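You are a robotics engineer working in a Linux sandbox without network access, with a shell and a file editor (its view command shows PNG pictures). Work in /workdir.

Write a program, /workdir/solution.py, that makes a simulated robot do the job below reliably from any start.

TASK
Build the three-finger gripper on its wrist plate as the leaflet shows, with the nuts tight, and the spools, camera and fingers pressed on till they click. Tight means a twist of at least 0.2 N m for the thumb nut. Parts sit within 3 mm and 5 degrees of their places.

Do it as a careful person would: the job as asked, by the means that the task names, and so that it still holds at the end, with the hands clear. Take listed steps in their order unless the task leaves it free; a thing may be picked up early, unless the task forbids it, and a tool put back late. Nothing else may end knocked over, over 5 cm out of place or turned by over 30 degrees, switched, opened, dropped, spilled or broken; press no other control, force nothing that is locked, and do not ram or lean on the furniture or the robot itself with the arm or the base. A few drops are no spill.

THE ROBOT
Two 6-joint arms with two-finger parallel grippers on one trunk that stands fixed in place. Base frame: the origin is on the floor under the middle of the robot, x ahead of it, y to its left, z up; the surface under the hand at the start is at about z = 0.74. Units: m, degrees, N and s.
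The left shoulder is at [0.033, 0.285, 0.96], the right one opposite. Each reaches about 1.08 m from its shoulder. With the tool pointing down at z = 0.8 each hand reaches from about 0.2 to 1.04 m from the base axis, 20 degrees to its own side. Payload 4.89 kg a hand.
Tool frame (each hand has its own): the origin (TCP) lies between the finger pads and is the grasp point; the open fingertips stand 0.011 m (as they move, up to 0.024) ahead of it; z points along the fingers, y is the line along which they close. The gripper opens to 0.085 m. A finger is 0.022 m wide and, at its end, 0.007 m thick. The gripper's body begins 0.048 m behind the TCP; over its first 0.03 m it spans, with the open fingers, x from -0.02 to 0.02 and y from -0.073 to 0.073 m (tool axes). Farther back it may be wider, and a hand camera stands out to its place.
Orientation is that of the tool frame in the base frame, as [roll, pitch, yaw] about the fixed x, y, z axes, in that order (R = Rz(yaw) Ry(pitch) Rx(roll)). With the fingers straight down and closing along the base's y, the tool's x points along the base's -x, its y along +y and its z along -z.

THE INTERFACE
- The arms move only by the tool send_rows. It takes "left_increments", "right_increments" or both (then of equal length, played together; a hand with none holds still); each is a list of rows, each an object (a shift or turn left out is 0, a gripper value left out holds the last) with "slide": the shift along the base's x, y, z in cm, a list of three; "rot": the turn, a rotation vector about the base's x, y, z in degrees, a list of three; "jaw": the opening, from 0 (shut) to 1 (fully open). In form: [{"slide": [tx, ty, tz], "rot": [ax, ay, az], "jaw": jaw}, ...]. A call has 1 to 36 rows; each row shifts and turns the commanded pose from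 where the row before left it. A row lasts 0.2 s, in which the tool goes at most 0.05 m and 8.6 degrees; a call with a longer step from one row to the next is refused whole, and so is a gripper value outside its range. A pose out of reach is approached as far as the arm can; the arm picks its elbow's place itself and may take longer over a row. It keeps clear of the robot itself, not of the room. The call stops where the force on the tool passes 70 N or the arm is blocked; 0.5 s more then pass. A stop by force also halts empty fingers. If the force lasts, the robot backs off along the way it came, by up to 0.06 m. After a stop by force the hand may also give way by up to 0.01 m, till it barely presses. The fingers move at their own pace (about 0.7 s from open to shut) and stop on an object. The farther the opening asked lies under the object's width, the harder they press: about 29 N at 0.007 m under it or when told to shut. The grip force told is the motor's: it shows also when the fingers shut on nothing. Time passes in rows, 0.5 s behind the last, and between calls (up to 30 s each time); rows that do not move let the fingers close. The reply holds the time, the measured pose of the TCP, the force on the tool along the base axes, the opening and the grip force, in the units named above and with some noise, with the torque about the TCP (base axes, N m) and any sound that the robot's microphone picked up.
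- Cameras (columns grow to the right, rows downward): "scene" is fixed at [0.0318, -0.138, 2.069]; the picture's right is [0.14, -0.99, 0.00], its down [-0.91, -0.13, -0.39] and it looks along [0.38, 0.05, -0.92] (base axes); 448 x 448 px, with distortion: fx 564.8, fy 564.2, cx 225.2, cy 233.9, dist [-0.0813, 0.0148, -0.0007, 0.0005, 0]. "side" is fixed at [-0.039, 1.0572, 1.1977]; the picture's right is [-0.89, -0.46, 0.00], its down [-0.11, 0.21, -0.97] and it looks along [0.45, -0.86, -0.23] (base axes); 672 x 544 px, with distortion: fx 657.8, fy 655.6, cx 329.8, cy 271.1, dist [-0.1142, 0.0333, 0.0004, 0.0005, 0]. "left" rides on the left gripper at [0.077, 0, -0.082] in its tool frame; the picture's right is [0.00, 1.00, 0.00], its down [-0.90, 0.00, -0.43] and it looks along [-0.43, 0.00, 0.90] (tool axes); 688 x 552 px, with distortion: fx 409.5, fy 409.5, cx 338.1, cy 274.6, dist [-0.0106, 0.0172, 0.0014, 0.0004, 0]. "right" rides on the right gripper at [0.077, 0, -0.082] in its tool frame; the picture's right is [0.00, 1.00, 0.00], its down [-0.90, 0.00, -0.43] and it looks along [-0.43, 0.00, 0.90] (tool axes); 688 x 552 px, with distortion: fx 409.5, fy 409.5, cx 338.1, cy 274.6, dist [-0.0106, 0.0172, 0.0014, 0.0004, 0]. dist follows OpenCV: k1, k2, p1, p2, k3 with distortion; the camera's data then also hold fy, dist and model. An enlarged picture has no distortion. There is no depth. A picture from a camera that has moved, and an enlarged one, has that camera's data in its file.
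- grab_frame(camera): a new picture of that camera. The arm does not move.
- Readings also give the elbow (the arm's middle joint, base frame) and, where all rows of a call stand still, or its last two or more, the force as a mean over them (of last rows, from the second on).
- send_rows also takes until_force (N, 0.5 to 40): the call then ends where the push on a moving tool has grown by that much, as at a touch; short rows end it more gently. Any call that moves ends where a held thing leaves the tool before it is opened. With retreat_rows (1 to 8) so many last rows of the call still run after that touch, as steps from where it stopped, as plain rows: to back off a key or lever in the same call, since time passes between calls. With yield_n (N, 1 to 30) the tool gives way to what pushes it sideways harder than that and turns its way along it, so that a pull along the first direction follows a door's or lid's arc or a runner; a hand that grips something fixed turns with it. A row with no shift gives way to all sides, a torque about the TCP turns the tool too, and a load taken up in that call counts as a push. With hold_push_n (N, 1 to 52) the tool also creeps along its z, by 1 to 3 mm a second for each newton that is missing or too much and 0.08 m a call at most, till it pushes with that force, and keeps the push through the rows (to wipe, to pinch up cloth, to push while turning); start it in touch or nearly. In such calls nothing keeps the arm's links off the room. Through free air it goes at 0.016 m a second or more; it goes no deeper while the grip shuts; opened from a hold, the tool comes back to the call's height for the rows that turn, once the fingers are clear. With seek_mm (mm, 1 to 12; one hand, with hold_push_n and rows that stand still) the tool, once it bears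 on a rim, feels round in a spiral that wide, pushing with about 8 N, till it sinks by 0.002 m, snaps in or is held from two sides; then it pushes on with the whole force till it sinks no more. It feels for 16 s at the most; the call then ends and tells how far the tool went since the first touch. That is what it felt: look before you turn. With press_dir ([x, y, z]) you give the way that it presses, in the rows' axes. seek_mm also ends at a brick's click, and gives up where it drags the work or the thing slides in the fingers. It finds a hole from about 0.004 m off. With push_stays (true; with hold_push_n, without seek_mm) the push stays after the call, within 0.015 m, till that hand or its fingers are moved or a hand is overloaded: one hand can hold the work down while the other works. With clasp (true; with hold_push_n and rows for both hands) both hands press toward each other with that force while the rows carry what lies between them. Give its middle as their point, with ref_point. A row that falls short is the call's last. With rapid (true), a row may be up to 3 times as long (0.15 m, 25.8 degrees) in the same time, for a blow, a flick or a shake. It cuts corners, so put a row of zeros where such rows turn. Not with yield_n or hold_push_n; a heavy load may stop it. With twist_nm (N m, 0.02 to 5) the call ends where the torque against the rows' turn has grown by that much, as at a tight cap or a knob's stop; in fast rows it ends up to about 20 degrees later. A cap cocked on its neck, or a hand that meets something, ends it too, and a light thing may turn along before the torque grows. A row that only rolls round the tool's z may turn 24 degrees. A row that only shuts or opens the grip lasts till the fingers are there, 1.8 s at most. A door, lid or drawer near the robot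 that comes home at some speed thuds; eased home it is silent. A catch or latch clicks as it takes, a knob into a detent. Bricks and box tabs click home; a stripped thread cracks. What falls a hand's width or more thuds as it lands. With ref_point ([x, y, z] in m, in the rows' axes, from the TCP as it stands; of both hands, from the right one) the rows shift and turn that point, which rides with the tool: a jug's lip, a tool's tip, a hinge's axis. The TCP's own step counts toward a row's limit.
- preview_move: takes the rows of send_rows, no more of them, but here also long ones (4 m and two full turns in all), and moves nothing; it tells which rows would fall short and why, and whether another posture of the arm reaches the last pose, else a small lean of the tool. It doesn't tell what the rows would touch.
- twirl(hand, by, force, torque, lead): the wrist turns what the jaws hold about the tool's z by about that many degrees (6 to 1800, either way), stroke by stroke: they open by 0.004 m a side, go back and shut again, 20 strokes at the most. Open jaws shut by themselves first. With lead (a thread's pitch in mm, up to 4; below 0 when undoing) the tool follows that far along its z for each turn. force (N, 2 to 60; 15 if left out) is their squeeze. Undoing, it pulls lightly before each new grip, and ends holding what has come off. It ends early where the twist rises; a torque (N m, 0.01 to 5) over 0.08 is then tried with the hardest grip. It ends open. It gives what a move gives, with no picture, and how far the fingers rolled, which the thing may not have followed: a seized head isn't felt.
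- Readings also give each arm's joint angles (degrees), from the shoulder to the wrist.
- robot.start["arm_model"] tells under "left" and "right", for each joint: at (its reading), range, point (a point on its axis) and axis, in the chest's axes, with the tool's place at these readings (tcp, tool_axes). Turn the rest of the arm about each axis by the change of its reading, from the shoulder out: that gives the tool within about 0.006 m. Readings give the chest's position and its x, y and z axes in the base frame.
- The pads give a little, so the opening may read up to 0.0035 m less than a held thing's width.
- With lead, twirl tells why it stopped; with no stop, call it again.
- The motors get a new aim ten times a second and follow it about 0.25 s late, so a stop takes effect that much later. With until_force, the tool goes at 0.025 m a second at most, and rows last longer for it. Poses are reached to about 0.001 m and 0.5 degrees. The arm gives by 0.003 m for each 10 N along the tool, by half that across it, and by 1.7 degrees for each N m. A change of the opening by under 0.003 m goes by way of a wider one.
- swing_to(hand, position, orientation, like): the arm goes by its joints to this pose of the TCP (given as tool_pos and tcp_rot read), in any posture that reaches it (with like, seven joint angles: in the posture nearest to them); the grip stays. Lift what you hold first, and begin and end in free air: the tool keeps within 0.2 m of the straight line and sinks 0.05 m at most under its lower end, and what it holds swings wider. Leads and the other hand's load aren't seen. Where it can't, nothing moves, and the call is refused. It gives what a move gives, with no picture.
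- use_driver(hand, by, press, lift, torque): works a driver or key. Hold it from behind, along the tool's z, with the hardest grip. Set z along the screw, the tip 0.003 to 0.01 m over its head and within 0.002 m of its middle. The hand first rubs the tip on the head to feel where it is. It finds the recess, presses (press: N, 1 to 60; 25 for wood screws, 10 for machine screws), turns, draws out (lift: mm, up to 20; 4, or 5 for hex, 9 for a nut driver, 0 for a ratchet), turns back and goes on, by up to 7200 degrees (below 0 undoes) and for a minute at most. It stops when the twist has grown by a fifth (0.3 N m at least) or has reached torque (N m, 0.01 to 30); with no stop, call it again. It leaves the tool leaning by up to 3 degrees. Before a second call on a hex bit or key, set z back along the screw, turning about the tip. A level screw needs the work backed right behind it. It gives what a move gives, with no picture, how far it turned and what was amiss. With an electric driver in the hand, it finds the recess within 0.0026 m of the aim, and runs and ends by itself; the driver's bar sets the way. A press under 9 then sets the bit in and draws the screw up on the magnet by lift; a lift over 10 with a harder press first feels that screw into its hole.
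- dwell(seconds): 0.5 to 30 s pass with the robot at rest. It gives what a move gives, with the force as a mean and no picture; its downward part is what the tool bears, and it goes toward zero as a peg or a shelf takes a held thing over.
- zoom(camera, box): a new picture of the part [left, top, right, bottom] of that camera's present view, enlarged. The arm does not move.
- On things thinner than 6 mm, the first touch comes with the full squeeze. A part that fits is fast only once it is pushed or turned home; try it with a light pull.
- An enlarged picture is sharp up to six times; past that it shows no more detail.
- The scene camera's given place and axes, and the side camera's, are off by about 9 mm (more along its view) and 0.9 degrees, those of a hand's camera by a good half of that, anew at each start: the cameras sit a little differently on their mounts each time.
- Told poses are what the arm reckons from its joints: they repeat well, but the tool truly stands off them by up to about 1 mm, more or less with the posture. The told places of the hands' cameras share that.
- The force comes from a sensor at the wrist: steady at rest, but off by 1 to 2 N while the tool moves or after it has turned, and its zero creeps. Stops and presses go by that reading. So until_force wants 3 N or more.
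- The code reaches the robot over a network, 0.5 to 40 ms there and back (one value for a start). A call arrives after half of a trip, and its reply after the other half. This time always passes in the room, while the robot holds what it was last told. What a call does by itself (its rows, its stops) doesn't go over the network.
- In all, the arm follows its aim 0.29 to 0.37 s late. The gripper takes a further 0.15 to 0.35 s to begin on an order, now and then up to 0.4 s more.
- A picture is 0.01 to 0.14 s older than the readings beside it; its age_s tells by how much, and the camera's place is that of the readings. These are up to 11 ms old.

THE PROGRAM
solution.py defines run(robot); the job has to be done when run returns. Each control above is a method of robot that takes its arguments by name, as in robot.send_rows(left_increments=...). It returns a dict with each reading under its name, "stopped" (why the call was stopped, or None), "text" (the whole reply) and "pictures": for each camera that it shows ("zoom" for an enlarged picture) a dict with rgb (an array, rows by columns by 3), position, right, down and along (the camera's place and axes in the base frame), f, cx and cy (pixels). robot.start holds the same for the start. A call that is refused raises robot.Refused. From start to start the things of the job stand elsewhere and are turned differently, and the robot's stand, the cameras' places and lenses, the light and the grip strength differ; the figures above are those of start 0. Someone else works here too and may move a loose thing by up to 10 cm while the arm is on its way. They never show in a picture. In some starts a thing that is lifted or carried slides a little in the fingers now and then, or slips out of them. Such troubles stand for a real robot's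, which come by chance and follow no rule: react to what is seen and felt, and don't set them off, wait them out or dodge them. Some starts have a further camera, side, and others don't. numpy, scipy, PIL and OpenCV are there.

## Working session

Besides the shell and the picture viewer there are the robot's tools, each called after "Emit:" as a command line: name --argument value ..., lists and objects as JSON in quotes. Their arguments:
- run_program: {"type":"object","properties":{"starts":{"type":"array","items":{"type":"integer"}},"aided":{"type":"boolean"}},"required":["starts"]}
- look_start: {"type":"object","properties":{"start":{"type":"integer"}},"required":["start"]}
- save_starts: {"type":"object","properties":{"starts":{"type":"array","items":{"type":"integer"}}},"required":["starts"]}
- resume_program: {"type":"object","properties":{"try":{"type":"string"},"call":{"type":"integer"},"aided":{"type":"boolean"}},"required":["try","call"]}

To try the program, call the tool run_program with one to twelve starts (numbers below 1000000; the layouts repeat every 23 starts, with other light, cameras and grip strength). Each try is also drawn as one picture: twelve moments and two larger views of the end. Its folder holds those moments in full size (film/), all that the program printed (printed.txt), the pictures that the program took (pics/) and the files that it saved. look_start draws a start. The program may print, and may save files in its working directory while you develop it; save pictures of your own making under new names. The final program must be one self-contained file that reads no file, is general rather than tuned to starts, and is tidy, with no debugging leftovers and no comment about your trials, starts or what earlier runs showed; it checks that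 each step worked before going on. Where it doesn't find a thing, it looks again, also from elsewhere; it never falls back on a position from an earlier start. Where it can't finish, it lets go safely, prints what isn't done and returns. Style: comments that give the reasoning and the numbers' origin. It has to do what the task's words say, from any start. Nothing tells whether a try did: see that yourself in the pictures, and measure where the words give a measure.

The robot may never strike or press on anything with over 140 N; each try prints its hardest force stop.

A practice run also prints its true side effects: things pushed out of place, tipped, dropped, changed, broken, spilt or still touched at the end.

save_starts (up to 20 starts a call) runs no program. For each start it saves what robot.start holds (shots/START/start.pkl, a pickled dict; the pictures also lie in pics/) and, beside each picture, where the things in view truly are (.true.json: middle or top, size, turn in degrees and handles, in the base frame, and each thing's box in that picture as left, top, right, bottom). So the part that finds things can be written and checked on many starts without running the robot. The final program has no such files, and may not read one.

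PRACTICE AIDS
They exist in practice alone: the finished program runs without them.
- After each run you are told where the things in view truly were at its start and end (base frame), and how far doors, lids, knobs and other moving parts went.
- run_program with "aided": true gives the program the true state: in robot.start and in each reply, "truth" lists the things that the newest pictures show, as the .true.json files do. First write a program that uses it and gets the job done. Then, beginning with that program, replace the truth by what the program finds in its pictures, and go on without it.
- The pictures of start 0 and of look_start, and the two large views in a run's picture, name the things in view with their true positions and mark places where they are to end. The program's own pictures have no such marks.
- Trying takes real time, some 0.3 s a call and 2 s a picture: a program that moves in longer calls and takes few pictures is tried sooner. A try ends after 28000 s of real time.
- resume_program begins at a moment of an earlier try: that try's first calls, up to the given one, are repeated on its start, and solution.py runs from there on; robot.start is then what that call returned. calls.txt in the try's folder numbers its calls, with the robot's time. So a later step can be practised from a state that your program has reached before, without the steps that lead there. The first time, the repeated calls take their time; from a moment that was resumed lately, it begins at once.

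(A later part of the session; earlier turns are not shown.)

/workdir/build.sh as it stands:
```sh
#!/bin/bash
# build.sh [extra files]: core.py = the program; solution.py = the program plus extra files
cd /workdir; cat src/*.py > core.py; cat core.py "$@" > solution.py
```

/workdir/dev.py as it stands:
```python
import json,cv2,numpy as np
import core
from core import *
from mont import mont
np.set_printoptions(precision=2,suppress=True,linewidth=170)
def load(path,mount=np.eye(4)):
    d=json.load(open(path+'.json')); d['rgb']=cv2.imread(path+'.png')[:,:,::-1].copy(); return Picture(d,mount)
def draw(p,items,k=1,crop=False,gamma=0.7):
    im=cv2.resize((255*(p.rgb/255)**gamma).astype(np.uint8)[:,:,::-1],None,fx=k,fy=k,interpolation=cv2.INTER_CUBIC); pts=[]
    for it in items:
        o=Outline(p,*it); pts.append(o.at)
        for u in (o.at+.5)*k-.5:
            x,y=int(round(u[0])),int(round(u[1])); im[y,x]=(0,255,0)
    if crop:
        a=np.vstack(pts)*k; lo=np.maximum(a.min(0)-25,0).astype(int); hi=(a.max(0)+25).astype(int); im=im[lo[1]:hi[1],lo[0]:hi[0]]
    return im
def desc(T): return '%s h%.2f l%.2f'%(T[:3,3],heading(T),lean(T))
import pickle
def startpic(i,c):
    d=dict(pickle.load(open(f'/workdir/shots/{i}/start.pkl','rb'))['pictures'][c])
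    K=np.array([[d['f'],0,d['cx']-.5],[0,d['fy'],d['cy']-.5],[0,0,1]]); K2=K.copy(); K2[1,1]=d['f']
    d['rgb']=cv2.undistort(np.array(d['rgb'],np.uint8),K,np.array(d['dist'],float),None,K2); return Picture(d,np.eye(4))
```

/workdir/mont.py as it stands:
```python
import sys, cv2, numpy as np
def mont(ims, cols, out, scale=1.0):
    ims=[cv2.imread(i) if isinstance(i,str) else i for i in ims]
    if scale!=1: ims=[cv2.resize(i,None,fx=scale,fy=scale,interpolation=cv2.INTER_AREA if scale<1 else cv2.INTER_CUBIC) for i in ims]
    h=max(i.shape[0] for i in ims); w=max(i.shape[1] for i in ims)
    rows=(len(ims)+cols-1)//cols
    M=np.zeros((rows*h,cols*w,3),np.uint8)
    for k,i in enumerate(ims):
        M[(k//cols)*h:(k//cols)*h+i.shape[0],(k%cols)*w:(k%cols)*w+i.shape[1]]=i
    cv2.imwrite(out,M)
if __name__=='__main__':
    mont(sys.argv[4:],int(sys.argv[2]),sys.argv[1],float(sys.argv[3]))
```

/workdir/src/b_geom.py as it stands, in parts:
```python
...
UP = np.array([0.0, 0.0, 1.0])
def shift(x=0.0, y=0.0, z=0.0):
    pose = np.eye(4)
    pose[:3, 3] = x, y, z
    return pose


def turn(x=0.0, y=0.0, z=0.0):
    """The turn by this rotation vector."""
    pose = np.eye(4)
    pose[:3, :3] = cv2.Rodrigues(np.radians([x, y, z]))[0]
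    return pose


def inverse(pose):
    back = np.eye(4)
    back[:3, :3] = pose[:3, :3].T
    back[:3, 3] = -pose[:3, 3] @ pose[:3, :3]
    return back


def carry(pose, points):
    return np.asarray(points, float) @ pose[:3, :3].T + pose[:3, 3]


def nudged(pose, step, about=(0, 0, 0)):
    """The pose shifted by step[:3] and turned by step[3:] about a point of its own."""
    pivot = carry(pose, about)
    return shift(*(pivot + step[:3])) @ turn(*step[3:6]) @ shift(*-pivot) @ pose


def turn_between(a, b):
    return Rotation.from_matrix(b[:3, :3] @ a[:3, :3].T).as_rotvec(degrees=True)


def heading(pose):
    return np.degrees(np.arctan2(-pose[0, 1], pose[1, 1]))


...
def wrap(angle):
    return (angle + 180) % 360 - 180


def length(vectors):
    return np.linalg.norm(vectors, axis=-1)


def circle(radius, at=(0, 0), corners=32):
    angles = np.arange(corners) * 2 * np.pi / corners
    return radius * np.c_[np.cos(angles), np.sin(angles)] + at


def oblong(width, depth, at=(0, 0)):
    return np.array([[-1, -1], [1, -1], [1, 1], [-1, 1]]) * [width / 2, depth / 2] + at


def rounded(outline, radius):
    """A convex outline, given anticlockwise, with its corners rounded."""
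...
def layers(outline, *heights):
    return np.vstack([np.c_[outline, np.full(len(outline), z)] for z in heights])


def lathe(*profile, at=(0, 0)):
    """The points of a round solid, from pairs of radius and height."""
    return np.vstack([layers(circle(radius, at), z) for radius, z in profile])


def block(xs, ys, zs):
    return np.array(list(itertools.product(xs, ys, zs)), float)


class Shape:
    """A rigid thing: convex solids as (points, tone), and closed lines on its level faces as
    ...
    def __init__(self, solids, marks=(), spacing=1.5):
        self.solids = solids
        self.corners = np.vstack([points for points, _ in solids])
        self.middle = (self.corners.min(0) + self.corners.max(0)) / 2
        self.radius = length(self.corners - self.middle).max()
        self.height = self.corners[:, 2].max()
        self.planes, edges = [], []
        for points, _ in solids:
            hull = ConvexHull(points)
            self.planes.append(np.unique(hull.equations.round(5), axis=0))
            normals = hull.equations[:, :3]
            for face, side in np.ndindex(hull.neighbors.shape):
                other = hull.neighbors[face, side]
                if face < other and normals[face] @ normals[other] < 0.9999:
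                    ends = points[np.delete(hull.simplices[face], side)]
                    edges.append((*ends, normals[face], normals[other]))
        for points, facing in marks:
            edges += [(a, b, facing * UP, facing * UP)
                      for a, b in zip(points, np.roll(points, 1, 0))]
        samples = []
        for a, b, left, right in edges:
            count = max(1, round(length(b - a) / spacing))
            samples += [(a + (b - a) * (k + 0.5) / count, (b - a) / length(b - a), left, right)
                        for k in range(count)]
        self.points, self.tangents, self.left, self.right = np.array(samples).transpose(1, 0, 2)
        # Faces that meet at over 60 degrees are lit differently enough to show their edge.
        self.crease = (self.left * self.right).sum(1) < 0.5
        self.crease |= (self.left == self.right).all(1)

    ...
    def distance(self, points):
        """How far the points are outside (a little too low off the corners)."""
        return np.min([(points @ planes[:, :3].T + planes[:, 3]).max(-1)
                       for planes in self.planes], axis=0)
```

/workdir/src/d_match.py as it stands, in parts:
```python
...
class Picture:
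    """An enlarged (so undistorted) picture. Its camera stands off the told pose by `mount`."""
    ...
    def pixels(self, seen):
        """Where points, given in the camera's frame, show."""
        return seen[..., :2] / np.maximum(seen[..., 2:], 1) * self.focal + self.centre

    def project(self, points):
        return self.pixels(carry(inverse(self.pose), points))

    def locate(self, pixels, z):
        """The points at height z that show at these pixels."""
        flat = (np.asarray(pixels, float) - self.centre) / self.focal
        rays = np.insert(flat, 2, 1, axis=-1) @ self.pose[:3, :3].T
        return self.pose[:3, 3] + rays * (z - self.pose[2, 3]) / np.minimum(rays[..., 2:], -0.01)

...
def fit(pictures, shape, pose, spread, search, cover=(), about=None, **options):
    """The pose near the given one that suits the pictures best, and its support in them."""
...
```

```bash
cd /workdir; cat > src/c_parts.py <<'E'

# ------------------------------------------------------------------------------------------------
# The kit. All sizes were measured on the parts, in enlarged pictures from several sides.
# ------------------------------------------------------------------------------------------------

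# Both plates have this outline; y runs from the straight edge to the single stud.
OUTLINE = rounded([(-70, -45), (70, -45), (70, 30), (30, 68), (-30, 68), (-70, 30)], 12)
STUDS = [(0, 53), (-56, -28), (56, -28)]
POCKETS = [(0, 0), (-31, 0), (31, 0)]
BOSS = (0, 4)
SOCKETS = [(0, -31), (-36, 28), (36, 28)]           # the wide one, for the thumb, comes first
SHAFT = (0, 9)
SERVO_OUTLINE = np.array([(-10, -20), (10, -20), (10, 15), (5, 20), (-5, 20), (-10, 15)])
RACK_SLOTS = [(60, 0), (0, 0), (-58, 0)]
RACK_FLOOR = 4.0

# Heights on the wrist plate, from the table.
PLATE_TOP = 28.3
STUD_TOP = 90.0


def bore(radius, top):
    return [(layers(circle(radius), top), 1), (layers(circle(radius), 0), -1)]


# Bare metal ("steel") is pale where it faces the ceiling and mirrors its surroundings elsewhere.
WRIST = Shape([(layers(OUTLINE, 13, PLATE_TOP), "dark")]
              + [(lathe((4, PLATE_TOP), (4, STUD_TOP - 3), (3, STUD_TOP), at=at), None)
                 for at in STUDS])
CLAMPED_WRIST = Shape(WRIST.solids
                      + [(layers(oblong(24, 24, (x, 0)), 0, 3), "pale") for x in (-86, 86)]
                      + [(layers(oblong(150, 52), 0, 13), None)])
RACK = Shape([(layers(rounded(oblong(166, 40), 5), 0, 14), "pale"),
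              (layers(oblong(214, 24), 0, 5), None)])
# The leaflet is an A3 board that leans back on a prop.
LEAFLET = Shape([(np.vstack([block((-210, 210), [y], [z])
                             for y, z in ((0, 0), (140, 262), (190, 0))]), "pale")], spacing=6)

SERVO = Shape([(layers(SERVO_OUTLINE, 0, 26), "blue"),
               (np.vstack([layers(SERVO_OUTLINE, 26, 35),
                           layers(SERVO_OUTLINE * [0.92, 0.96], 36)]), "dark"),
               (lathe((3, 36), (3, 44.2), (2.2, 45), at=SHAFT), "gold")])
SPOOL = Shape([(lathe((12, 0), (12, 3.5)), "steel"), (lathe((11.4, 3.5), (11.4, 8.5)), None),
               (lathe((12, 8.5), (12, 12)), "steel")], bore(3.2, 12))
PILLAR = Shape([(lathe((8, 0), (8, 42)), "steel")], bore(4.5, 42))
PALM = Shape([(layers(OUTLINE, 0, 6), "dark"), (lathe((12, 6), (12, 25.7), at=BOSS), "dark")]
             + [(layers(rounded(oblong(width, 22, at), 3), 6, 15.8), "rim")
                for at, width in zip(SOCKETS, (34, 28, 28))],
             [(layers(circle(4.75, at), z), way) for at in STUDS for z, way in ((6, 1), (0, -1))])
NUT = Shape([(lathe((8.8, 0), (8.8, 10)), "gold"), (lathe((12.75, 10), (12.75, 22)), "gold")],
            bore(4.4, 22))
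CAMERA = Shape([(lathe((15.5, 0), (15.5, 13), (15, 14.2), (13.8, 14.8)), "teal")],
               [(layers(circle(7), 15.4), 1), (layers(circle(12), 0), -1)])
TIP = Shape([(lathe((9.5, 0), (9.5, 21.7), (8.9, 23.1), (7.5, 23.7)), "dark")],
            [(layers(circle(5.5), 0), -1)])


def finger_shape(width):
    """A finger as it stands, with its knee toward +y."""
    foot = np.array([(3 - width / 2, -6), (width / 2 - 3, -6), (width / 2, 6), (-width / 2, 6)])
    root, knee, end = (layers(oblong(width - 0.3, depth, (0, y)), z)
                       for depth, y, z in ((13.6, 0, 10.5), (15.6, 6.5, 46.2), (13.8, 0, 77.8)))
    return Shape([(layers(foot, 0, 10.5), "red"), (np.vstack([root, knee]), "red"),
                  (np.vstack([knee, end]), "red"), (lathe((5, 77.8), (5, 90.3), (4, 91.3)), "red")])


FINGER, THUMB = finger_shape(18), finger_shape(24)
FULL_RACK = Shape(RACK.solids + [(layers(oblong(18, 14, at), 14, 82), "red") for at in RACK_SLOTS])


def tip_ahead(opening):
    """How far the robot's fingertips stand ahead of the TCP: each rides on a 57.5 mm link."""
    return np.sqrt(57.5 ** 2 - (opening / 2 - 5.7) ** 2) - 32.9


def jaw_shapes():
    """One of the robot's fingers, from the middle of its pad's front edge; y points outward."""
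    face = np.vstack([rounded(oblong(22, 60, (0, -30)), 4.5)[10:], [(-11, -37.4), (11, -37.4)]])
    rubber, pad = (np.vstack([np.insert(face, 1, y, axis=1) for y in ys])
                   for ys in ((0, 1.3), (1.3, 6.6)))
    back = np.vstack([block((-7.5, 7.5), (6.6, 12), [-6]),
                      block((-7.5, 7.5), (6.6, 13.8), (-13, -38))])
    knuckle = np.vstack([block((-13.5, 13.5), (1.5, 15), [-38]),
                         block((-13.5, 13.5), (1.5, 30), [-45]),
                         block((-19.5, 19.5), (1.5, 42), [-70])])
    solids = [(points, None) for points in (rubber, pad, back, knuckle)]
    return Shape(solids[:2]), Shape(solids, spacing=3)


PAD, JAW = jaw_shapes()


def jaw_poses(tool, opening):
    return [tool @ turn(z=side) @ shift(0, opening / 2, tip_ahead(opening)) for side in (0, 180)]

E
cat > src/e_find.py <<'E'

# ------------------------------------------------------------------------------------------------
# Finding things by their colours
# ------------------------------------------------------------------------------------------------

def ramp(values, none, full):
    return np.clip((values - none) / (full - none), 0, 1).astype(np.float32)


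def table_colour(picture):
    """The commonest warm colour: the bare wood. Colours are judged against it, which takes out
    the light and the camera's cast."""
    rgb = picture.smooth[::3, ::3].reshape(-1, 3) + 4
    red, blue = np.log(rgb[:, 0] / rgb[:, 1]), np.log(rgb[:, 2] / rgb[:, 1])
    warm = (rgb[:, 1] > 50) & (red - blue > 0.2) & (red - blue < 0.8) & (abs(red - 0.1) < 0.2)
    if warm.mean() < 0.03:
        return None
    counts, edges = np.histogram(blue[warm], 45, (-0.7, 0.2))
    mode = edges[ndimage.gaussian_filter1d(counts * 1.0, 1).argmax()] + 0.01
    return np.median(rgb[warm & (abs(blue - mode) < 0.05)], axis=0)


def tone_maps(picture, wood):
    """For each tone, how well each pixel has it, from 0 to 1."""
    relative = (picture.smooth + 4) / wood
    red, blue = (np.log(relative[..., k] / relative[..., 1]) for k in (0, 2))
    light = relative.mean(2)
    bare = ramp(abs(red), 0.12, 0.07) * ramp(blue, 0.13, 0.08) * ramp(blue, -0.22, -0.14)
    # The lamps light the table unevenly, so brightness is set against the wood nearby.
    lit = (bare * (light > 0.6))[::8, ::8] + 1e-4
    nearby = ndimage.gaussian_filter(lit * (light[::8, ::8] - 1) * (lit > 0.01), 8)
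    light = light / cv2.resize(1 + nearby / ndimage.gaussian_filter(lit, 8), tuple(picture.size))
    plain = ramp(abs(red + 0.08), 0.3, 0.2)
    return {"bare": bare * ramp(light, 0.42, 0.52),
            "dark": ramp(light - 0.4 * blue.clip(0, 0.3), 0.52, 0.4) * plain * ramp(blue, -0.4, -0.25),
            "pale": ramp(light, 0.5, 0.62) * ramp(blue, 0.07, 0.15) * ramp(blue, 0.7, 0.55) * plain,
            "gold": ramp(blue, -0.2, -0.4) * ramp(red, -0.04, 0.03) * ramp(red, 0.6, 0.45),
            "red": ramp(red, 0.35, 0.55) * ramp(blue, -0.2, -0.05),
            "teal": ramp(red, -0.35, -0.55) * ramp(blue, 0.6, 0.45) * ramp(blue, 0, 0.1),
            "blue": ramp(blue, 0.35, 0.55)}


def fill(canvas, pixels, value):
    hull = cv2.convexHull(np.round(np.clip(pixels, -5000, 5000) * 16).astype(np.int32))
    cv2.fillConvexPoly(canvas, hull, value, shift=4)


def paint(picture, shape, pose):
    """How the shape would look: the corner of its patch in the picture, and masks for its tones,
    for its holes and for a halo round it."""
    scale = picture.focal / length(carry(pose, shape.middle) - picture.pose[:3, 3])
    gap, halo = 1 + round(scale), 4 + round(3 * scale)
    extent = picture.project(carry(pose, shape.corners)).clip(-300, picture.size + 300)
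    corner = np.floor(extent.min(0)).astype(int) - halo
    canvas = np.zeros((np.ceil(extent.max(0)).astype(int) + halo + 1 - corner)[::-1], np.uint8)
    tones = ["", None, "hole", "dark", "pale", "gold", "red", "teal", "blue"]
    placed = [(carry(pose, points), tone) for points, tone in shape.solids]
    top = max(points[:, 2].max() for points, _ in placed)
    for points, tone in sorted(placed, key=lambda solid: solid[0][:, 2].max()):
        fill(canvas, picture.project(points) - corner, tones.index(tone if tone in tones else None))
        if tone in ("steel", "rim"):
            upper = points[points[:, 2] > (top if tone == "steel" else points[:, 2].max()) - 2]
            if len(upper):
                fill(canvas, picture.project(upper) - corner, tones.index("pale"))
            if tone == "rim":
                fill(canvas, picture.project(0.7 * upper + 0.3 * upper.mean(0)) - corner, 1)
    for points, facing in shape.marks:
        if facing * pose[2, 2] > 0.7:
            fill(canvas, picture.project(carry(pose, points)) - corner, tones.index("hole"))
    away = cv2.distanceTransform((canvas == 0).astype(np.uint8), cv2.DIST_L2, 3)
    masks = {tone: canvas == k for k, tone in enumerate(tones) if tone}
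    masks["halo"] = (away > gap) & (away <= halo)
    # A sliver is lost in the lens's blur.
    return corner, {tone: mask.astype(np.float32) for tone, mask in masks.items()
                    if ndimage.binary_erosion(mask, iterations=2 if tone == "blue" else 1).any()}


class Tones:
    """A picture's tones, less what things already known account for."""

    def __init__(self, picture, wood):
        self.picture = picture
        self.maps = tone_maps(picture, wood)
        self.open = np.ones(picture.rgb.shape[:2], np.float32)
        for shape, pose in picture.jaws:
            self.explain(shape, pose)

    def explain(self, shape, pose):
        covered = np.zeros(self.open.shape, np.uint8)
        for points, _ in shape.solids:
            seen = carry(inverse(self.picture.pose) @ pose, points)
            if seen[:, 2].min() > 5:
                fill(covered, self.picture.pixels(seen), 1)
        self.open[cv2.dilate(covered, np.ones((5, 5))) > 0] = 0

    def spots(self, tone, z, smallest, largest):
        """Patches of a tone with an area between these, in mm2: each one's middle and radius."""
        count, _, boxes, middles = cv2.connectedComponentsWithStats(
            (self.maps[tone] * self.open > 0.5).astype(np.uint8))
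        for box, middle in zip(boxes[1:], middles[1:]):
            point = self.picture.locate(middle, z)
            scale = self.picture.focal / length(point - self.picture.pose[:3, 3])
            if smallest < box[4] / scale ** 2 < largest:
                yield point, box[2:4].max() / 2 / scale

    def compare(self, shape, pose, tone, reach=0.0):
        """How well the shape's colours suit the picture, from 0 to 1, at the best place within
        reach, and its pose there. `tone` is its main one, which holes and halo must lack."""
        corner, masks = paint(self.picture, shape, pose)
        if tone not in masks:
            return 0.0, pose
        middle = carry(pose, shape.middle)
        span = round(reach * self.picture.focal / length(middle - self.picture.pose[:3, 3]))
        size = np.array(masks[tone].shape[::-1]) + 2 * span
        window = np.float32([[1, 0, span - corner[0]], [0, 1, span - corner[1]]])
        opening = cv2.warpAffine(self.open, window, tuple(size))
        total, weights = 0.0, 0.0
        for name, mask in masks.items():
            has = cv2.warpAffine(self.maps.get(name, self.maps[tone]), window, tuple(size))
            agrees, shown = (cv2.matchTemplate(image * opening, mask / mask.sum(), cv2.TM_CCORR)
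                             for image in (has if name in self.maps else 1 - has, 1))
            # What is hidden tells nothing, but the main tone has to be seen.
            doubt = 0.5 * (1 - shown) if name == tone else 0.02
            share = (agrees + (0.2 if name == tone else 0.6) * doubt) / (shown + doubt)
            weight = 2 if name == tone else 0.5 if name == "hole" else 1
            total, weights = total + weight * np.log(share.clip(0.02, 1)), weights + weight
        row, column = np.unravel_index(total.argmax(), total.shape)
        pixel = self.picture.project(middle) + [column - span, row - span]
        moved = self.picture.locate(pixel, middle[2]) - middle
        return float(np.exp(total.max() / weights)), shift(*moved) @ pose

    def best(self, shape, tone, spot, reach, rests, step):
        """The best of the resting poses at a spot, over all headings."""
        trials = [shift(*spot[:2]) @ turn(z=angle) @ shift(*-carry(rest, shape.middle)[:2]) @ rest
                  for rest in rests for angle in np.arange(0, 360, step)]
        return sorted((self.compare(shape, pose, tone, reach) for pose in trials),
                      key=lambda found: -found[0])

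E
sed -i 's/        self.solids = solids$/        self.solids, self.marks = solids, marks/' src/b_geom.py; ./build.sh
cat > t1.py <<'E'
from dev import *
import time
ims=[]
for i in range(20):
    p=startpic(i,'scene'); wood=table_colour(p); t=Tones(p,wood); t0=time.time()
    c=p.locate(p.size/2,760); items=[]; o=f'{i} {wood.round()} '
    for sh,tone,reach,step in ((CLAMPED_WRIST,'dark',350,10),(FULL_RACK,'red',350,10),(LEAFLET,'pale',200,10)):
        spot=c if sh is not LEAFLET else items[0][1][:3,3]+[320,0,0]
        s,T=t.best(sh,tone,spot,reach,[shift(z=740)],step)[0]
        s,T=t.best(sh,tone,carry(T,sh.middle),30,[shift(z=740)],step/2)[0]
        T,su=fit([p],sh,T,[10,10,0,0,0,5],0,reaches=(20,12,8,5,3) if sh is LEAFLET else (6,4,3))
        t.explain(sh,T); items.append((sh,T)); o+='| %.2f %.2f %s %.0f'%(s,su,(T[:2,3]-(items[0][1][:2,3] if len(items)>1 else 0)).round(),heading(T))
    print(o,round(time.time()-t0,1))
    if i in (3,7): ims+=[draw(p,items),(255*np.dstack([t.maps['pale'],t.maps['dark'],t.maps['red']+t.maps['gold']*.6])).astype(np.uint8)]
mont(ims,4,'tmp/a.png')
E
python3 t1.py
```

```text
0 [163. 144. 107.] | 0.92 0.69 [639. -42.] -91| 0.78 0.72 [-123. -179.] -91| 0.80 0.63 [413.   4.] 89 2.2
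1 [145. 124.  87.] | 0.89 0.70 [ 492. -172.] -89| 0.75 0.58 [-118. -179.] 90| 0.80 0.64 [382. -37.] 91 2.2
2 [138. 124.  95.] | 0.92 0.68 [ 513. -189.] -90| 0.75 0.60 [-118. -180.] -90| 0.79 0.47 [ 375. -124.] 83 2.6
3 [168. 158. 120.] | 0.93 0.73 [563. -98.] -90| 0.67 0.62 [-121. -182.] -90| 0.78 0.41 [404. -59.] 84 2.3
4 [148. 138. 106.] | 0.93 0.74 [ 458. -112.] -91| 0.77 0.58 [-123. -180.] -92| 0.85 0.74 [201.  39.] -91 2.6
5 [136. 138. 109.] | 0.90 0.80 [ 550. -266.] -89| 0.70 0.63 [-117. -180.] -90| 0.79 0.39 [401. -19.] 90 2.5
6 [147. 133. 101.] | 0.93 0.71 [ 628. -113.] -90| 0.73 0.61 [-122. -179.] -91| 0.81 0.76 [415. -23.] 90 2.3
7 [173. 159. 122.] | 0.92 0.82 [ 610. -154.] -90| 0.59 0.47 [-122. -183.] 88| 0.85 0.75 [226.  91.] -92 2.9
8 [136. 126.  92.] | 0.88 0.69 [ 484. -107.] -91| 0.70 0.62 [-122. -176.] -92| 0.75 0.60 [402.  11.] 87 2.1
9 [142. 139. 115.] | 0.90 0.74 [552. -89.] -90| 0.74 0.67 [-117. -181.] -91| 0.79 0.65 [394. -82.] 90 2.4
10 [183. 168. 131.] | 0.90 0.83 [ 600. -270.] -90| 0.35 0.45 [-117. -182.] 93| 0.88 0.93 [227. -25.] -90 2.6
11 [158. 141. 103.] | 0.91 0.68 [ 444. -163.] -89| 0.73 0.59 [-117. -184.] 90| 0.77 0.54 [413.  -7.] 95 2.4
12 [175. 164. 126.] | 0.91 0.68 [716. -62.] -90| 0.72 0.60 [-121. -181.] -90| 0.80 0.57 [402. -97.] 95 2.2
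13 [133. 117.  84.] | 0.92 0.73 [ 518. -133.] -89| 0.77 0.66 [-116. -182.] -89| 0.74 0.28 [433.   3.] 123 2.5
14 [146. 135. 102.] | 0.92 0.72 [ 515. -186.] -90| 0.74 0.55 [-121. -183.] 90| 0.74 0.47 [413. -56.] 94 2.3
15 [162. 151. 116.] | 0.91 0.68 [ 523. -201.] -90| 0.72 0.55 [-119. -183.] -90| 0.79 0.62 [399.  37.] 91 2.4
16 [158. 152. 118.] | 0.95 0.67 [ 562. -195.] -90| 0.72 0.58 [-120. -181.] -91| 0.78 0.52 [419.  33.] 91 2.4
17 [137. 125.  93.] | 0.87 0.63 [ 479. -120.] -90| 0.73 0.56 [-117. -178.] -90| 0.74 0.24 [240. -99.] -51 2.5
18 [133. 123.  89.] | 0.89 0.71 [512. -48.] -91| 0.76 0.67 [-119. -175.] -90| 0.77 0.50 [407. -13.] 86 2.7
19 [141. 129.  96.] | 0.88 0.71 [ 533. -167.] -91| 0.74 0.59 [-124. -177.] 87| 0.79 0.50 [404.  48.] 92 2.7
```

View /workdir/tmp/a.png

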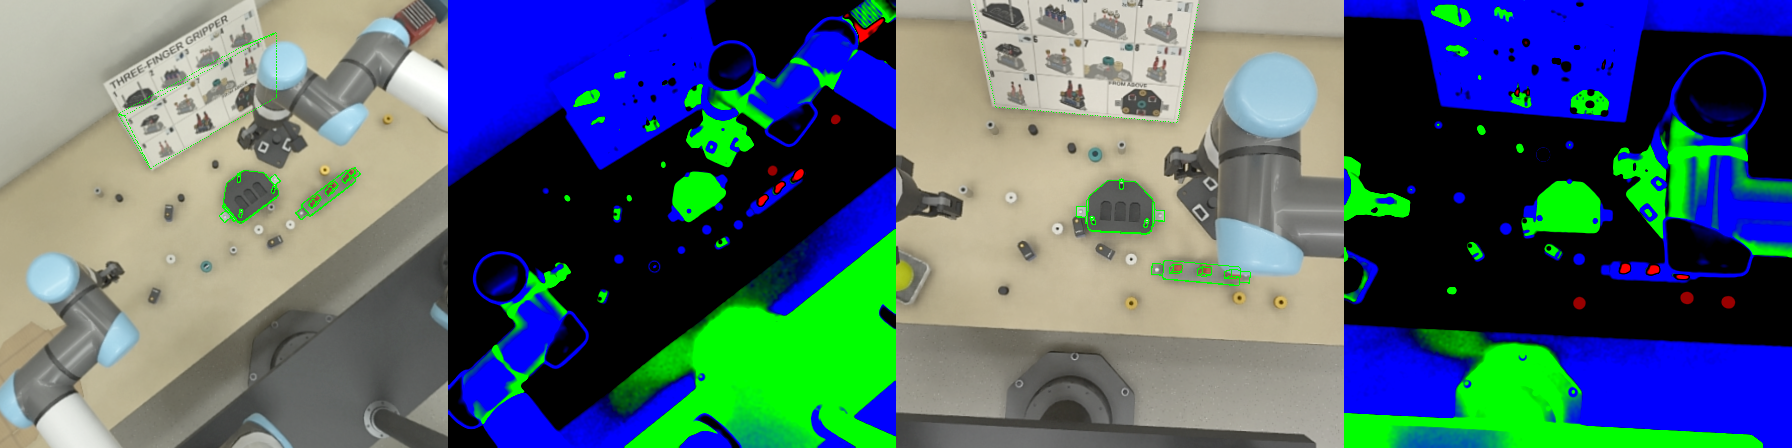

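```bash
cd /workdir; python3 - <<'E'
s=open('src/c_parts.py').read()
s=s.replace('''PAD, JAW = jaw_shapes()
''','''PAD, JAW = jaw_shapes()
# The rest of the hand in the tool frame: its linkage, its body, the camera and the flange.
HAND = Shape([(block((-20, 20), (-73, 73), (-90, -45)), None),
              (block((-56, 38), (-45, 45), (-145, -78)), None),
              (block((38, 104), (-20, 20), (-135, -74)), None),
              (block((-42, 42), (-42, 42), (-200, -145)), None)], spacing=8)
''')
open('src/c_parts.py','w').write(s)
s=open('src/b_geom.py').read()
s+='''
def gap(some, others, enough=30.0):
    """The least room between two lists of (shape, pose); below 0 where they overlap."""
    for (a, at), (b, bt) in itertools.product(some, others):
        a_in_b = inverse(bt) @ at
        if b.distance(carry(a_in_b, a.middle)) - a.radius < enough:
            enough = min(enough, b.distance(carry(a_in_b, a.points)).min(),
                         a.distance(carry(inverse(a_in_b), b.points[::2])).min())
    return enough

'''
open('src/b_geom.py','w').write(s)
E
cat > src/f_arm.py <<'E'

# ------------------------------------------------------------------------------------------------
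# The arms
# ------------------------------------------------------------------------------------------------

DOWN = turn(y=180)          # fingers down, the hand's camera looking ahead
HAND_CAMERA = shift(77, 0, -81.3) @ turn(y=-25.48) @ turn(z=90)
FULL_OPENING = 85.0


class Setback(Exception):
    """A step did not work; it may be tried again."""


class Dropped(Setback):
    """The part is no longer between the fingers."""


def pointing_down(point, yaw):
    return shift(*point) @ turn(z=yaw) @ DOWN


def raised(pose, z):
    return shift(z=z - pose[2, 3]) @ pose


def line(start, goal, step=45.0):
    """Poses for rows along a straight line; a row may go 50 mm and turn 8.6 degrees."""
    move = np.r_[goal[:3, 3] - start[:3, 3], turn_between(start, goal)]
    count = int(max(length(move[:3]) / step, length(move[3:]) / 8)) + 1
    return [nudged(start, move * (k + 1) / count) for k in range(count)]


class Arm:
    """One arm with its gripper and camera. `aim` is the commanded pose, which rows add to."""

    def __init__(self, robot, name):
        self.robot, self.name, self.reply = robot, name, robot.start
        self.side = 1 if name == "left" else -1
        self.base = 1000 * np.add(robot.start["chest position"],
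                                  robot.start["arm_model"][name]["point"][0])
        self.lens = robot.start["pictures"][name]
        self.aim, self.asked = self.pose, self.opening
        self.mount = np.eye(4)
        self.wood = None
        # Out of the other arm's way and of the scene camera's view of the work.
        self.rest = pointing_down(self.base + [360, 180 * self.side, 160], 0)

    @property
    def pose(self):
        pose = shift(*1000 * np.array(self.reply[self.name + "_tool_pos"]))
        angles = self.reply[self.name + "_tcp_rot"]
        pose[:3, :3] = Rotation.from_euler("xyz", angles, degrees=True).as_matrix()
        return pose

    @property
    def opening(self):
        return 1000 * self.reply[self.name + "_grip_width"]

    @property
    def force(self):
        return np.array(self.reply[self.name + "_wrist_force"])

    def bearing(self, point):
        """Where the arm heads when its wrist is at this point: the wrist is 127 mm to one side."""
        x, y = np.asarray(point)[:2] - self.base[:2]
        return np.degrees(np.arctan2(y, x) + self.side * np.arcsin(127 / max(np.hypot(x, y), 127)))

    def posture(self, pose):
        """How far the pose is inside the arm's range (in mm or degrees, whichever is nearer its
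        end), and points along the wrist and forearm. The lengths are those of the arm model."""
        wrist = carry(pose, (0, 0, -242))
        out, across = turn(z=self.bearing(wrist))[:3, :2].T
        axis = np.cross(pose[:3, 2], across)
        bend = np.degrees(np.arcsin(min(length(axis), 1)))
        axis = axis / max(length(axis), 1e-6)
        fore = wrist - 100 * axis + 127 * self.side * across
        ahead, above = (fore - self.base) @ out, fore[2] - self.base[2]
        span = np.hypot(ahead, above)
        roll = np.degrees(np.arccos(np.clip(-pose[:3, 0] @ axis, -1, 1)))
        slack = min(808 - span, span - 135, ahead - 60, bend - 25, 170 - roll)
        rise = np.arctan2(above, ahead) + np.arccos(
            np.clip((span ** 2 + 425 ** 2 - 392 ** 2) / (2 * 425 * span), -1, 1))
        elbow = self.base + 425 * (np.cos(rise) * out + np.sin(rise) * UP)
        return slack, np.vstack([wrist, wrist - 100 * axis, np.linspace(fore, elbow, 5)])

    def room(self, pose, opening, things, enough=30.0):
        """The least room between the arm at this pose and the things. The bulky parts, which are
        known only roughly, get a margin: the arm's joints are 60 mm in radius."""
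        jaws = gap([(JAW, jaw) for jaw in jaw_poses(pose, opening)], things, enough)
        hand = gap([(HAND, pose)], things, enough + 5) - 5
        bones = self.posture(pose)[1]
        return min([jaws, hand] + [shape.distance(carry(inverse(at), bones)).min() - 72
                                   for shape, at in things])

    def sweep(self, start, goal):
        """Poses for rows that go round the arm's base and keep the wrist within its turn."""
        def numbers(pose):
            x, y, z = pose[:3, 3] - self.base
            tilt = Rotation.align_vectors([pose[:3, 2]], [-UP])[0].as_rotvec(degrees=True)
            bearing = self.bearing(carry(pose, (0, 0, -242)))
            yaw = bearing + wrap(heading(turn(*-tilt) @ pose) - bearing)
            return np.array([np.degrees(np.arctan2(y, x)), np.hypot(x, y), z, yaw, *tilt])

        def pose_of(angle, radius, z, yaw, *tilt):
            point = self.base + carry(turn(z=angle), (radius, 0, z))
            return shift(*point) @ turn(*tilt) @ turn(z=yaw) @ DOWN

        first, last = numbers(start), numbers(goal)
        change = abs(last - first)
        way = length([np.radians(change[0]) * max(first[1], last[1]), change[1], change[2]])
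        count = int(max(way / 45, (change[3] + length(change[4:])) / 8.3)) + 1
        return [pose_of(*row) for row in np.linspace(first, last, count + 1)[1:]]

    def follow(self, path, opening=None, **options):
        """Plays the poses as rows. Returns whether the touch or twist asked for ended them."""
        for first in range(0, len(path), 36):
            poses = [self.aim] + path[first:first + 36]
            rows = [{"slide": ((b[:3, 3] - a[:3, 3]) / 10).tolist(),
                     "rot": turn_between(a, b).round(6).tolist()} for a, b in zip(poses, poses[1:])]
            if opening is not None and opening != self.asked:
                rows[0]["jaw"], self.asked = min(opening / FULL_OPENING, 1.0), opening
            self.reply = self.robot.send_rows(**{self.name + "_increments": rows}, **options)
            self.aim = poses[-1]
            why = self.reply["stopped"]
            if why and "row's line" in why:
                way = poses[-1][:3, 3] - poses[0][:3, 3]
                short = (self.pose - self.aim)[:3, 3] @ way / max(way @ way, 1e-9)
                self.aim = shift(*short * way) @ self.aim
            elif why or "hold_push_n" in options:
                self.aim = self.pose
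            if why and "left the tool" in why:
                raise Dropped("it slipped out of the fingers")
            if why and "asked" not in why:
                raise Setback(why)
            if why:
                return True
        return False

    def move(self, goal, step=45.0, **options):
        return self.follow(line(self.aim, goal, step), **options)

    def open_to(self, opening):
        self.follow([self.aim], opening)

    def picture(self, point, width):
        """A picture about that wide round the point, enlarged as far as it stays sharp."""
        seen = carry(inverse(self.pose @ HAND_CAMERA @ self.mount), point)
        scale = self.lens["f"] / max(seen[2], 1)
        size = np.array(self.lens["rgb"].shape[1::-1])
        half = size / 2 * np.clip(width * scale / size[0], 1 / 6, 1)
        middle = np.clip(seen[:2] * scale + [self.lens["cx"], self.lens["cy"]], half, size - half)
        reply = self.robot.zoom(camera=self.name, box=np.r_[middle - half, middle + half].tolist())
        picture = Picture(reply["pictures"]["zoom"], self.mount)
        picture.jaws = [(JAW, jaw) for jaw in jaw_poses(self.pose, self.opening)]
        return picture

E
cat > exp1.py <<'E'
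import pickle
def run(robot):
    arms={n:Arm(robot,n) for n in ('left','right')}; rec=[]
    def keep(tag,a,p):
        rec.append(dict(tag=tag,arm=a and a.name,tool=a and a.pose,opening=a and a.opening,data=dict(rgb=p.rgb.astype(np.uint8),f=p.focal,cx=p.centre[0]+.5,cy=p.centre[1]+.5,position=p.told[:3,3]/1000,right=p.told[:3,0],down=p.told[:3,1],along=p.told[:3,2])))
    for a in arms.values(): a.follow(a.sweep(a.aim,a.rest))
    p=Picture(robot.zoom(camera='scene',box=[0,0,448,448])['pictures']['zoom'],np.eye(4)); keep('scene',None,p)
    t=Tones(p,table_colour(p)); s,W=t.best(CLAMPED_WRIST,'dark',p.locate(p.size/2,760),350,[shift(z=740)],10)[0]
    c=carry(W,(0,10,30))
    for a in (arms['left'],arms['right']):
        def over(pt,z,dyaw,opening=None,yaw=None):
            q=np.array([pt[0],pt[1],z]); q[0]=min(q[0],c[0]+170); q[0]=max(q[0],330)
            while True:
                T=pointing_down(q,a.bearing(q)+dyaw if yaw is None else yaw)
                if a.posture(T)[0]>8: break
                d=(a.base-q)[:2]; q[:2]+=10*d/length(d)
            a.follow(a.sweep(a.aim,T),opening)
        for dx,dy in ((-130,300),(130,300)) if a.name=='left' else ((-130,-330),(130,-330),(130,0),(-130,0)):
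            pt=c+[dx,dy,-30]; over(pt,1040,0,yaw=0); keep('survey',a,a.picture(pt,480))
        for k,(dyaw,z) in enumerate(((-60,930),(0,990),(60,930))):
            over(c,z,dyaw); keep('cal',a,a.picture(c+[0,0,15],210))
        a.open_to(35); keep('pad',a,a.picture(carry(a.pose,(5,0,5)),80))
        a.follow(a.sweep(a.aim,a.rest))
    pickle.dump(rec,open('rec.pkl','wb'))
E
./build.sh exp1.py
```

```text
(no output)
```

Emit:
run_program --starts '[0,2,5,9,11,12]' --aided true

```text
start 0: the program ran to its end; ended at 45 s after 33 calls; force stops 0; side effects: none; picture: runs/006_start0/film.png
truly, at the start (base frame, m): servo motor middle [0.441, -0.062, 0.762], turned -147.0 degrees; spacer pillar middle [0.62, 0.176, 0.761], turned -129.0 degrees; servo motor middle [0.606, 0.289, 0.762], turned 31.0 degrees; spacer pillar middle [0.486, 0.049, 0.761], turned 0.0 degrees; servo motor middle [0.626, 0.123, 0.762], turned 121.0 degrees; spacer pillar middle [0.745, 0.101, 0.761], turned 113.0 degrees; palm plate middle [0.672, -0.27, 0.753], turned 168.0 degrees; finger tip middle [0.532, -0.004, 0.752], turned -115.0 degrees; finger tip middle [0.473, 0.091, 0.752], turned -160.0 degrees; finger tip middle [0.793, 0.015, 0.752], turned 161.0 degrees; tendon spool middle [0.65, 0.22, 0.746], turned 162.0 degrees; tendon spool middle [0.775, 0.218, 0.746], turned 18.0 degrees; tendon spool middle [0.716, -0.065, 0.746], turned -38.0 degrees; thumb nut middle [0.554, -0.235, 0.751], turned -89.0 degrees; thumb nut middle [0.683, -0.159, 0.751], turned 47.0 degrees; thumb nut middle [0.55, -0.135, 0.751], turned -48.0 degrees
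truly, at the end (base frame, m): servo motor middle [0.441, -0.062, 0.762], turned -147.0 degrees; spacer pillar middle [0.62, 0.176, 0.761], turned -129.0 degrees; servo motor middle [0.606, 0.289, 0.762], turned 31.0 degrees; spacer pillar middle [0.486, 0.049, 0.761], turned 0.0 degrees; servo motor middle [0.626, 0.123, 0.762], turned 121.0 degrees; spacer pillar middle [0.745, 0.101, 0.761], turned 113.0 degrees; palm plate middle [0.672, -0.27, 0.753], turned 168.0 degrees; finger tip middle [0.532, -0.004, 0.752], turned -115.0 degrees; finger tip middle [0.473, 0.091, 0.752], turned -160.0 degrees; finger tip middle [0.793, 0.015, 0.752], turned 161.0 degrees; tendon spool middle [0.65, 0.22, 0.746], turned 162.0 degrees; tendon spool middle [0.775, 0.218, 0.746], turned 18.0 degrees; tendon spool middle [0.716, -0.065, 0.746], turned -38.0 degrees; thumb nut middle [0.554, -0.235, 0.751], turned -89.0 degrees; thumb nut middle [0.683, -0.159, 0.751], turned 47.0 degrees; thumb nut middle [0.55, -0.135, 0.751], turned -48.0 degrees

start 2: the program ran to its end; ended at 48 s after 33 calls; force stops 0; side effects: none; picture: runs/006_start2/film.png
truly, at the start (base frame, m): servo motor middle [0.644, -0.034, 0.762], turned 173.0 degrees; spacer pillar middle [0.388, -0.04, 0.761], turned 105.0 degrees; servo motor middle [0.699, 0.106, 0.762], turned -78.0 degrees; spacer pillar middle [0.456, 0.047, 0.761], turned 37.0 degrees; servo motor middle [0.436, -0.128, 0.762], turned 158.0 degrees; spacer pillar middle [0.549, 0.121, 0.761], turned -25.0 degrees; palm plate middle [0.536, -0.375, 0.753], turned 114.0 degrees; finger tip middle [0.657, 0.174, 0.752], turned 8.0 degrees; finger tip middle [0.593, 0.132, 0.752], turned -177.0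 degrees; finger tip middle [0.418, 0.085, 0.752], turned -3.0 degrees; tendon spool middle [0.596, -0.165, 0.746], turned 108.0 degrees; tendon spool middle [0.359, 0.1, 0.746], turned 115.0 degrees; tendon spool middle [0.353, -0.106, 0.746], turned -124.0 degrees; thumb nut middle [0.336, -0.397, 0.751], turned -88.0 degrees; thumb nut middle [0.44, -0.25, 0.751], turned 85.0 degrees; thumb nut middle [0.592, -0.514, 0.751], turned -91.0 degrees
truly, at the end (base frame, m): servo motor middle [0.644, -0.034, 0.762], turned 173.0 degrees; spacer pillar middle [0.388, -0.04, 0.761], turned 105.0 degrees; servo motor middle [0.699, 0.106, 0.762], turned -78.0 degrees; spacer pillar middle [0.456, 0.047, 0.761], turned 37.0 degrees; servo motor middle [0.436, -0.128, 0.762], turned 158.0 degrees; spacer pillar middle [0.549, 0.121, 0.761], turned -25.0 degrees; palm plate middle [0.536, -0.375, 0.753], turned 114.0 degrees; finger tip middle [0.657, 0.174, 0.752], turned 8.0 degrees; finger tip middle [0.593, 0.132, 0.752], turned -177.0 degrees; finger tip middle [0.418, 0.085, 0.752], turned -3.0 degrees; tendon spool middle [0.596, -0.165, 0.746], turned 108.0 degrees; tendon spool middle [0.359, 0.1, 0.746], turned 115.0 degrees; tendon spool middle [0.353, -0.106, 0.746], turned -124.0 degrees; thumb nut middle [0.336, -0.397, 0.751], turned -88.0 degrees; thumb nut middle [0.44, -0.25, 0.751], turned 85.0 degrees; thumb nut middle [0.592, -0.514, 0.751], turned -91.0 degrees

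start 5: the program ran to its end; ended at 46 s after 33 calls; force stops 0; side effects: none; picture: runs/006_start5/film.png
truly, at the start (base frame, m): servo motor middle [0.46, -0.168, 0.762], turned 44.0 degrees; spacer pillar middle [0.698, -0.192, 0.761], turned 60.0 degrees; servo motor middle [0.524, 0.073, 0.762], turned -177.0 degrees; spacer pillar middle [0.649, 0.001, 0.761], turned 94.0 degrees; servo motor middle [0.433, -0.074, 0.762], turned 90.0 degrees; spacer pillar middle [0.512, -0.175, 0.761], turned 73.0 degrees; palm plate middle [0.57, -0.465, 0.753], turned 110.0 degrees; finger tip middle [0.486, 0.016, 0.752], turned -60.0 degrees; finger tip middle [0.579, 0.089, 0.752], turned 83.0 degrees; finger tip middle [0.578, -0.089, 0.752], turned -8.0 degrees; tendon spool middle [0.703, -0.123, 0.746], turned -143.0 degrees; tendon spool middle [0.614, -0.184, 0.746], turned 76.0 degrees; tendon spool middle [0.623, 0.081, 0.746], turned -142.0 degrees; thumb nut middle [0.442, -0.56, 0.751], turned -104.0 degrees; thumb nut middle [0.706, -0.413, 0.751], turned 29.0 degrees; thumb nut middle [0.714, -0.654, 0.751], turned -146.0 degrees
truly, at the end (base frame, m): servo motor middle [0.46, -0.168, 0.762], turned 44.0 degrees; spacer pillar middle [0.698, -0.192, 0.761], turned 60.0 degrees; servo motor middle [0.524, 0.073, 0.762], turned -177.0 degrees; spacer pillar middle [0.649, 0.001, 0.761], turned 94.0 degrees; servo motor middle [0.433, -0.074, 0.762], turned 90.0 degrees; spacer pillar middle [0.512, -0.175, 0.761], turned 73.0 degrees; palm plate middle [0.57, -0.465, 0.753], turned 110.0 degrees; finger tip middle [0.486, 0.016, 0.752], turned -60.0 degrees; finger tip middle [0.579, 0.089, 0.752], turned 83.0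 degrees; finger tip middle [0.578, -0.089, 0.752], turned -8.0 degrees; tendon spool middle [0.703, -0.123, 0.746], turned -143.0 degrees; tendon spool middle [0.614, -0.184, 0.746], turned 76.0 degrees; tendon spool middle [0.623, 0.081, 0.746], turned -142.0 degrees; thumb nut middle [0.442, -0.56, 0.751], turned -104.0 degrees; thumb nut middle [0.706, -0.413, 0.751], turned 29.0 degrees; thumb nut middle [0.714, -0.654, 0.751], turned -146.0 degrees

start 9: the program ran to its end; ended at 45 s after 33 calls; force stops 0; side effects: none; picture: runs/006_start9/film.png
truly, at the start (base frame, m): servo motor middle [0.38, -0.228, 0.762], turned 135.0 degrees; spacer pillar middle [0.389, -0.107, 0.761], turned -160.0 degrees; servo motor middle [0.513, 0.073, 0.762], turned 162.0 degrees; spacer pillar middle [0.637, 0.101, 0.761], turned 27.0 degrees; servo motor middle [0.546, 0.145, 0.762], turned -19.0 degrees; spacer pillar middle [0.344, 0.001, 0.761], turned 79.0 degrees; palm plate middle [0.665, -0.144, 0.753], turned 85.0 degrees; finger tip middle [0.402, -0.032, 0.752], turned 114.0 degrees; finger tip middle [0.721, -0.008, 0.752], turned 12.0 degrees; finger tip middle [0.843, 0.129, 0.752], turned -118.0 degrees; tendon spool middle [0.44, 0.193, 0.746], turned -135.0 degrees; tendon spool middle [0.623, 0.15, 0.746], turned -146.0 degrees; tendon spool middle [0.489, 0.24, 0.746], turned 179.0 degrees; thumb nut middle [0.502, -0.223, 0.751], turned -102.0 degrees; thumb nut middle [0.715, -0.337, 0.751], turned -120.0 degrees; thumb nut middle [0.505, -0.47, 0.751], turned -40.0 degrees
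truly, at the end (base frame, m): servo motor middle [0.38, -0.228, 0.762], turned 135.0 degrees; spacer pillar middle [0.389, -0.107, 0.761], turned -160.0 degrees; servo motor middle [0.513, 0.073, 0.762], turned 162.0 degrees; spacer pillar middle [0.637, 0.101, 0.761], turned 27.0 degrees; servo motor middle [0.546, 0.145, 0.762], turned -19.0 degrees; spacer pillar middle [0.344, 0.001, 0.761], turned 79.0 degrees; palm plate middle [0.665, -0.144, 0.753], turned 85.0 degrees; finger tip middle [0.402, -0.032, 0.752], turned 114.0 degrees; finger tip middle [0.721, -0.008, 0.752], turned 12.0 degrees; finger tip middle [0.843, 0.129, 0.752], turned -118.0 degrees; tendon spool middle [0.44, 0.193, 0.746], turned -135.0 degrees; tendon spool middle [0.623, 0.15, 0.746], turned -146.0 degrees; tendon spool middle [0.489, 0.24, 0.746], turned 179.0 degrees; thumb nut middle [0.502, -0.223, 0.751], turned -102.0 degrees; thumb nut middle [0.715, -0.337, 0.751], turned -120.0 degrees; thumb nut middle [0.505, -0.47, 0.751], turned -40.0 degrees

start 11: the program ran to its end; ended at 46 s after 33 calls; force stops 0; side effects: none; picture: runs/006_start11/film.png
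truly, at the start (base frame, m): servo motor middle [0.475, 0.044, 0.762], turned 74.0 degrees; spacer pillar middle [0.529, 0.062, 0.761], turned -4.0 degrees; servo motor middle [0.255, -0.181, 0.762], turned -115.0 degrees; spacer pillar middle [0.367, 0.048, 0.761], turned 58.0 degrees; servo motor middle [0.58, 0.127, 0.762], turned 40.0 degrees; spacer pillar middle [0.605, -0.007, 0.761], turned 116.0 degrees; palm plate middle [0.53, -0.455, 0.753], turned 6.0 degrees; finger tip middle [0.489, 0.121, 0.752], turned 68.0 degrees; finger tip middle [0.317, -0.189, 0.752], turned 12.0 degrees; finger tip middle [0.346, 0.175, 0.752], turned 69.0 degrees; tendon spool middle [0.663, 0.17, 0.746], turned 136.0 degrees; tendon spool middle [0.367, -0.126, 0.746], turned 42.0 degrees; tendon spool middle [0.378, -0.059, 0.746], turned 100.0 degrees; thumb nut middle [0.408, -0.482, 0.751], turned -75.0 degrees; thumb nut middle [0.276, -0.329, 0.751], turned -52.0 degrees; thumb nut middle [0.558, -0.137, 0.751], turned 117.0 degrees
truly, at the end (base frame, m): servo motor middle [0.475, 0.044, 0.762], turned 74.0 degrees; spacer pillar middle [0.529, 0.062, 0.761], turned -4.0 degrees; servo motor middle [0.255, -0.181, 0.762], turned -115.0 degrees; spacer pillar middle [0.367, 0.048, 0.761], turned 58.0 degrees; servo motor middle [0.58, 0.127, 0.762], turned 40.0 degrees; spacer pillar middle [0.605, -0.007, 0.761], turned 116.0 degrees; palm plate middle [0.53, -0.455, 0.753], turned 6.0 degrees; finger tip middle [0.489, 0.121, 0.752], turned 68.0 degrees; finger tip middle [0.317, -0.189, 0.752], turned 12.0 degrees; finger tip middle [0.346, 0.175, 0.752], turned 69.0 degrees; tendon spool middle [0.663, 0.17, 0.746], turned 136.0 degrees; tendon spool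 middle [0.367, -0.126, 0.746], turned 42.0 degrees; tendon spool middle [0.378, -0.059, 0.746], turned 100.0 degrees; thumb nut middle [0.408, -0.482, 0.751], turned -75.0 degrees; thumb nut middle [0.276, -0.329, 0.751], turned -52.0 degrees; thumb nut middle [0.558, -0.137, 0.751], turned 117.0 degrees

start 12: the program ran to its end; ended at 48 s after 33 calls; force stops 0; side effects: none; picture: runs/006_start12/film.png
truly, at the start (base frame, m): servo motor middle [0.517, -0.267, 0.762], turned -37.0 degrees; spacer pillar middle [0.653, 0.188, 0.761], turned 154.0 degrees; servo motor middle [0.804, 0.123, 0.762], turned -68.0 degrees; spacer pillar middle [0.649, -0.221, 0.761], turned 96.0 degrees; servo motor middle [0.556, 0.072, 0.762], turned -173.0 degrees; spacer pillar middle [0.794, 0.031, 0.761], turned -85.0 degrees; palm plate middle [0.789, -0.184, 0.753], turned 57.0 degrees; finger tip middle [0.946, 0.123, 0.752], turned 102.0 degrees; finger tip middle [0.693, 0.22, 0.752], turned -79.0 degrees; finger tip middle [0.862, -0.026, 0.752], turned -151.0 degrees; tendon spool middle [0.65, 0.066, 0.746], turned 68.0 degrees; tendon spool middle [0.998, 0.231, 0.746], turned -4.0 degrees; tendon spool middle [0.811, -0.03, 0.746], turned 39.0 degrees; thumb nut middle [0.665, -0.271, 0.751], turned 114.0 degrees; thumb nut middle [0.505, -0.152, 0.751], turned 30.0 degrees; thumb nut middle [0.647, -0.168, 0.751], turned 5.0 degrees
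truly, at the end (base frame, m): servo motor middle [0.517, -0.267, 0.762], turned -37.0 degrees; spacer pillar middle [0.653, 0.188, 0.761], turned 154.0 degrees; servo motor middle [0.804, 0.123, 0.762], turned -68.0 degrees; spacer pillar middle [0.649, -0.221, 0.761], turned 96.0 degrees; servo motor middle [0.556, 0.072, 0.762], turned -173.0 degrees; spacer pillar middle [0.794, 0.031, 0.761], turned -85.0 degrees; palm plate middle [0.789, -0.184, 0.753], turned 57.0 degrees; finger tip middle [0.946, 0.123, 0.752], turned 102.0 degrees; finger tip middle [0.693, 0.22, 0.752], turned -79.0 degrees; finger tip middle [0.862, -0.026, 0.752], turned -151.0 degrees; tendon spool middle [0.65, 0.066, 0.746], turned 68.0 degrees; tendon spool middle [0.998, 0.231, 0.746], turned -4.0 degrees; tendon spool middle [0.811, -0.03, 0.746], turned 39.0 degrees; thumb nut middle [0.665, -0.271, 0.751], turned 114.0 degrees; thumb nut middle [0.505, -0.152, 0.751], turned 30.0 degrees; thumb nut middle [0.647, -0.168, 0.751], turned 5.0 degrees
```

```bash
ls /workdir/runs
```

```text
002_start0
003_start0
004_start0
005_start0
006_start0
006_start11
006_start12
006_start2
006_start5
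006_start9
```

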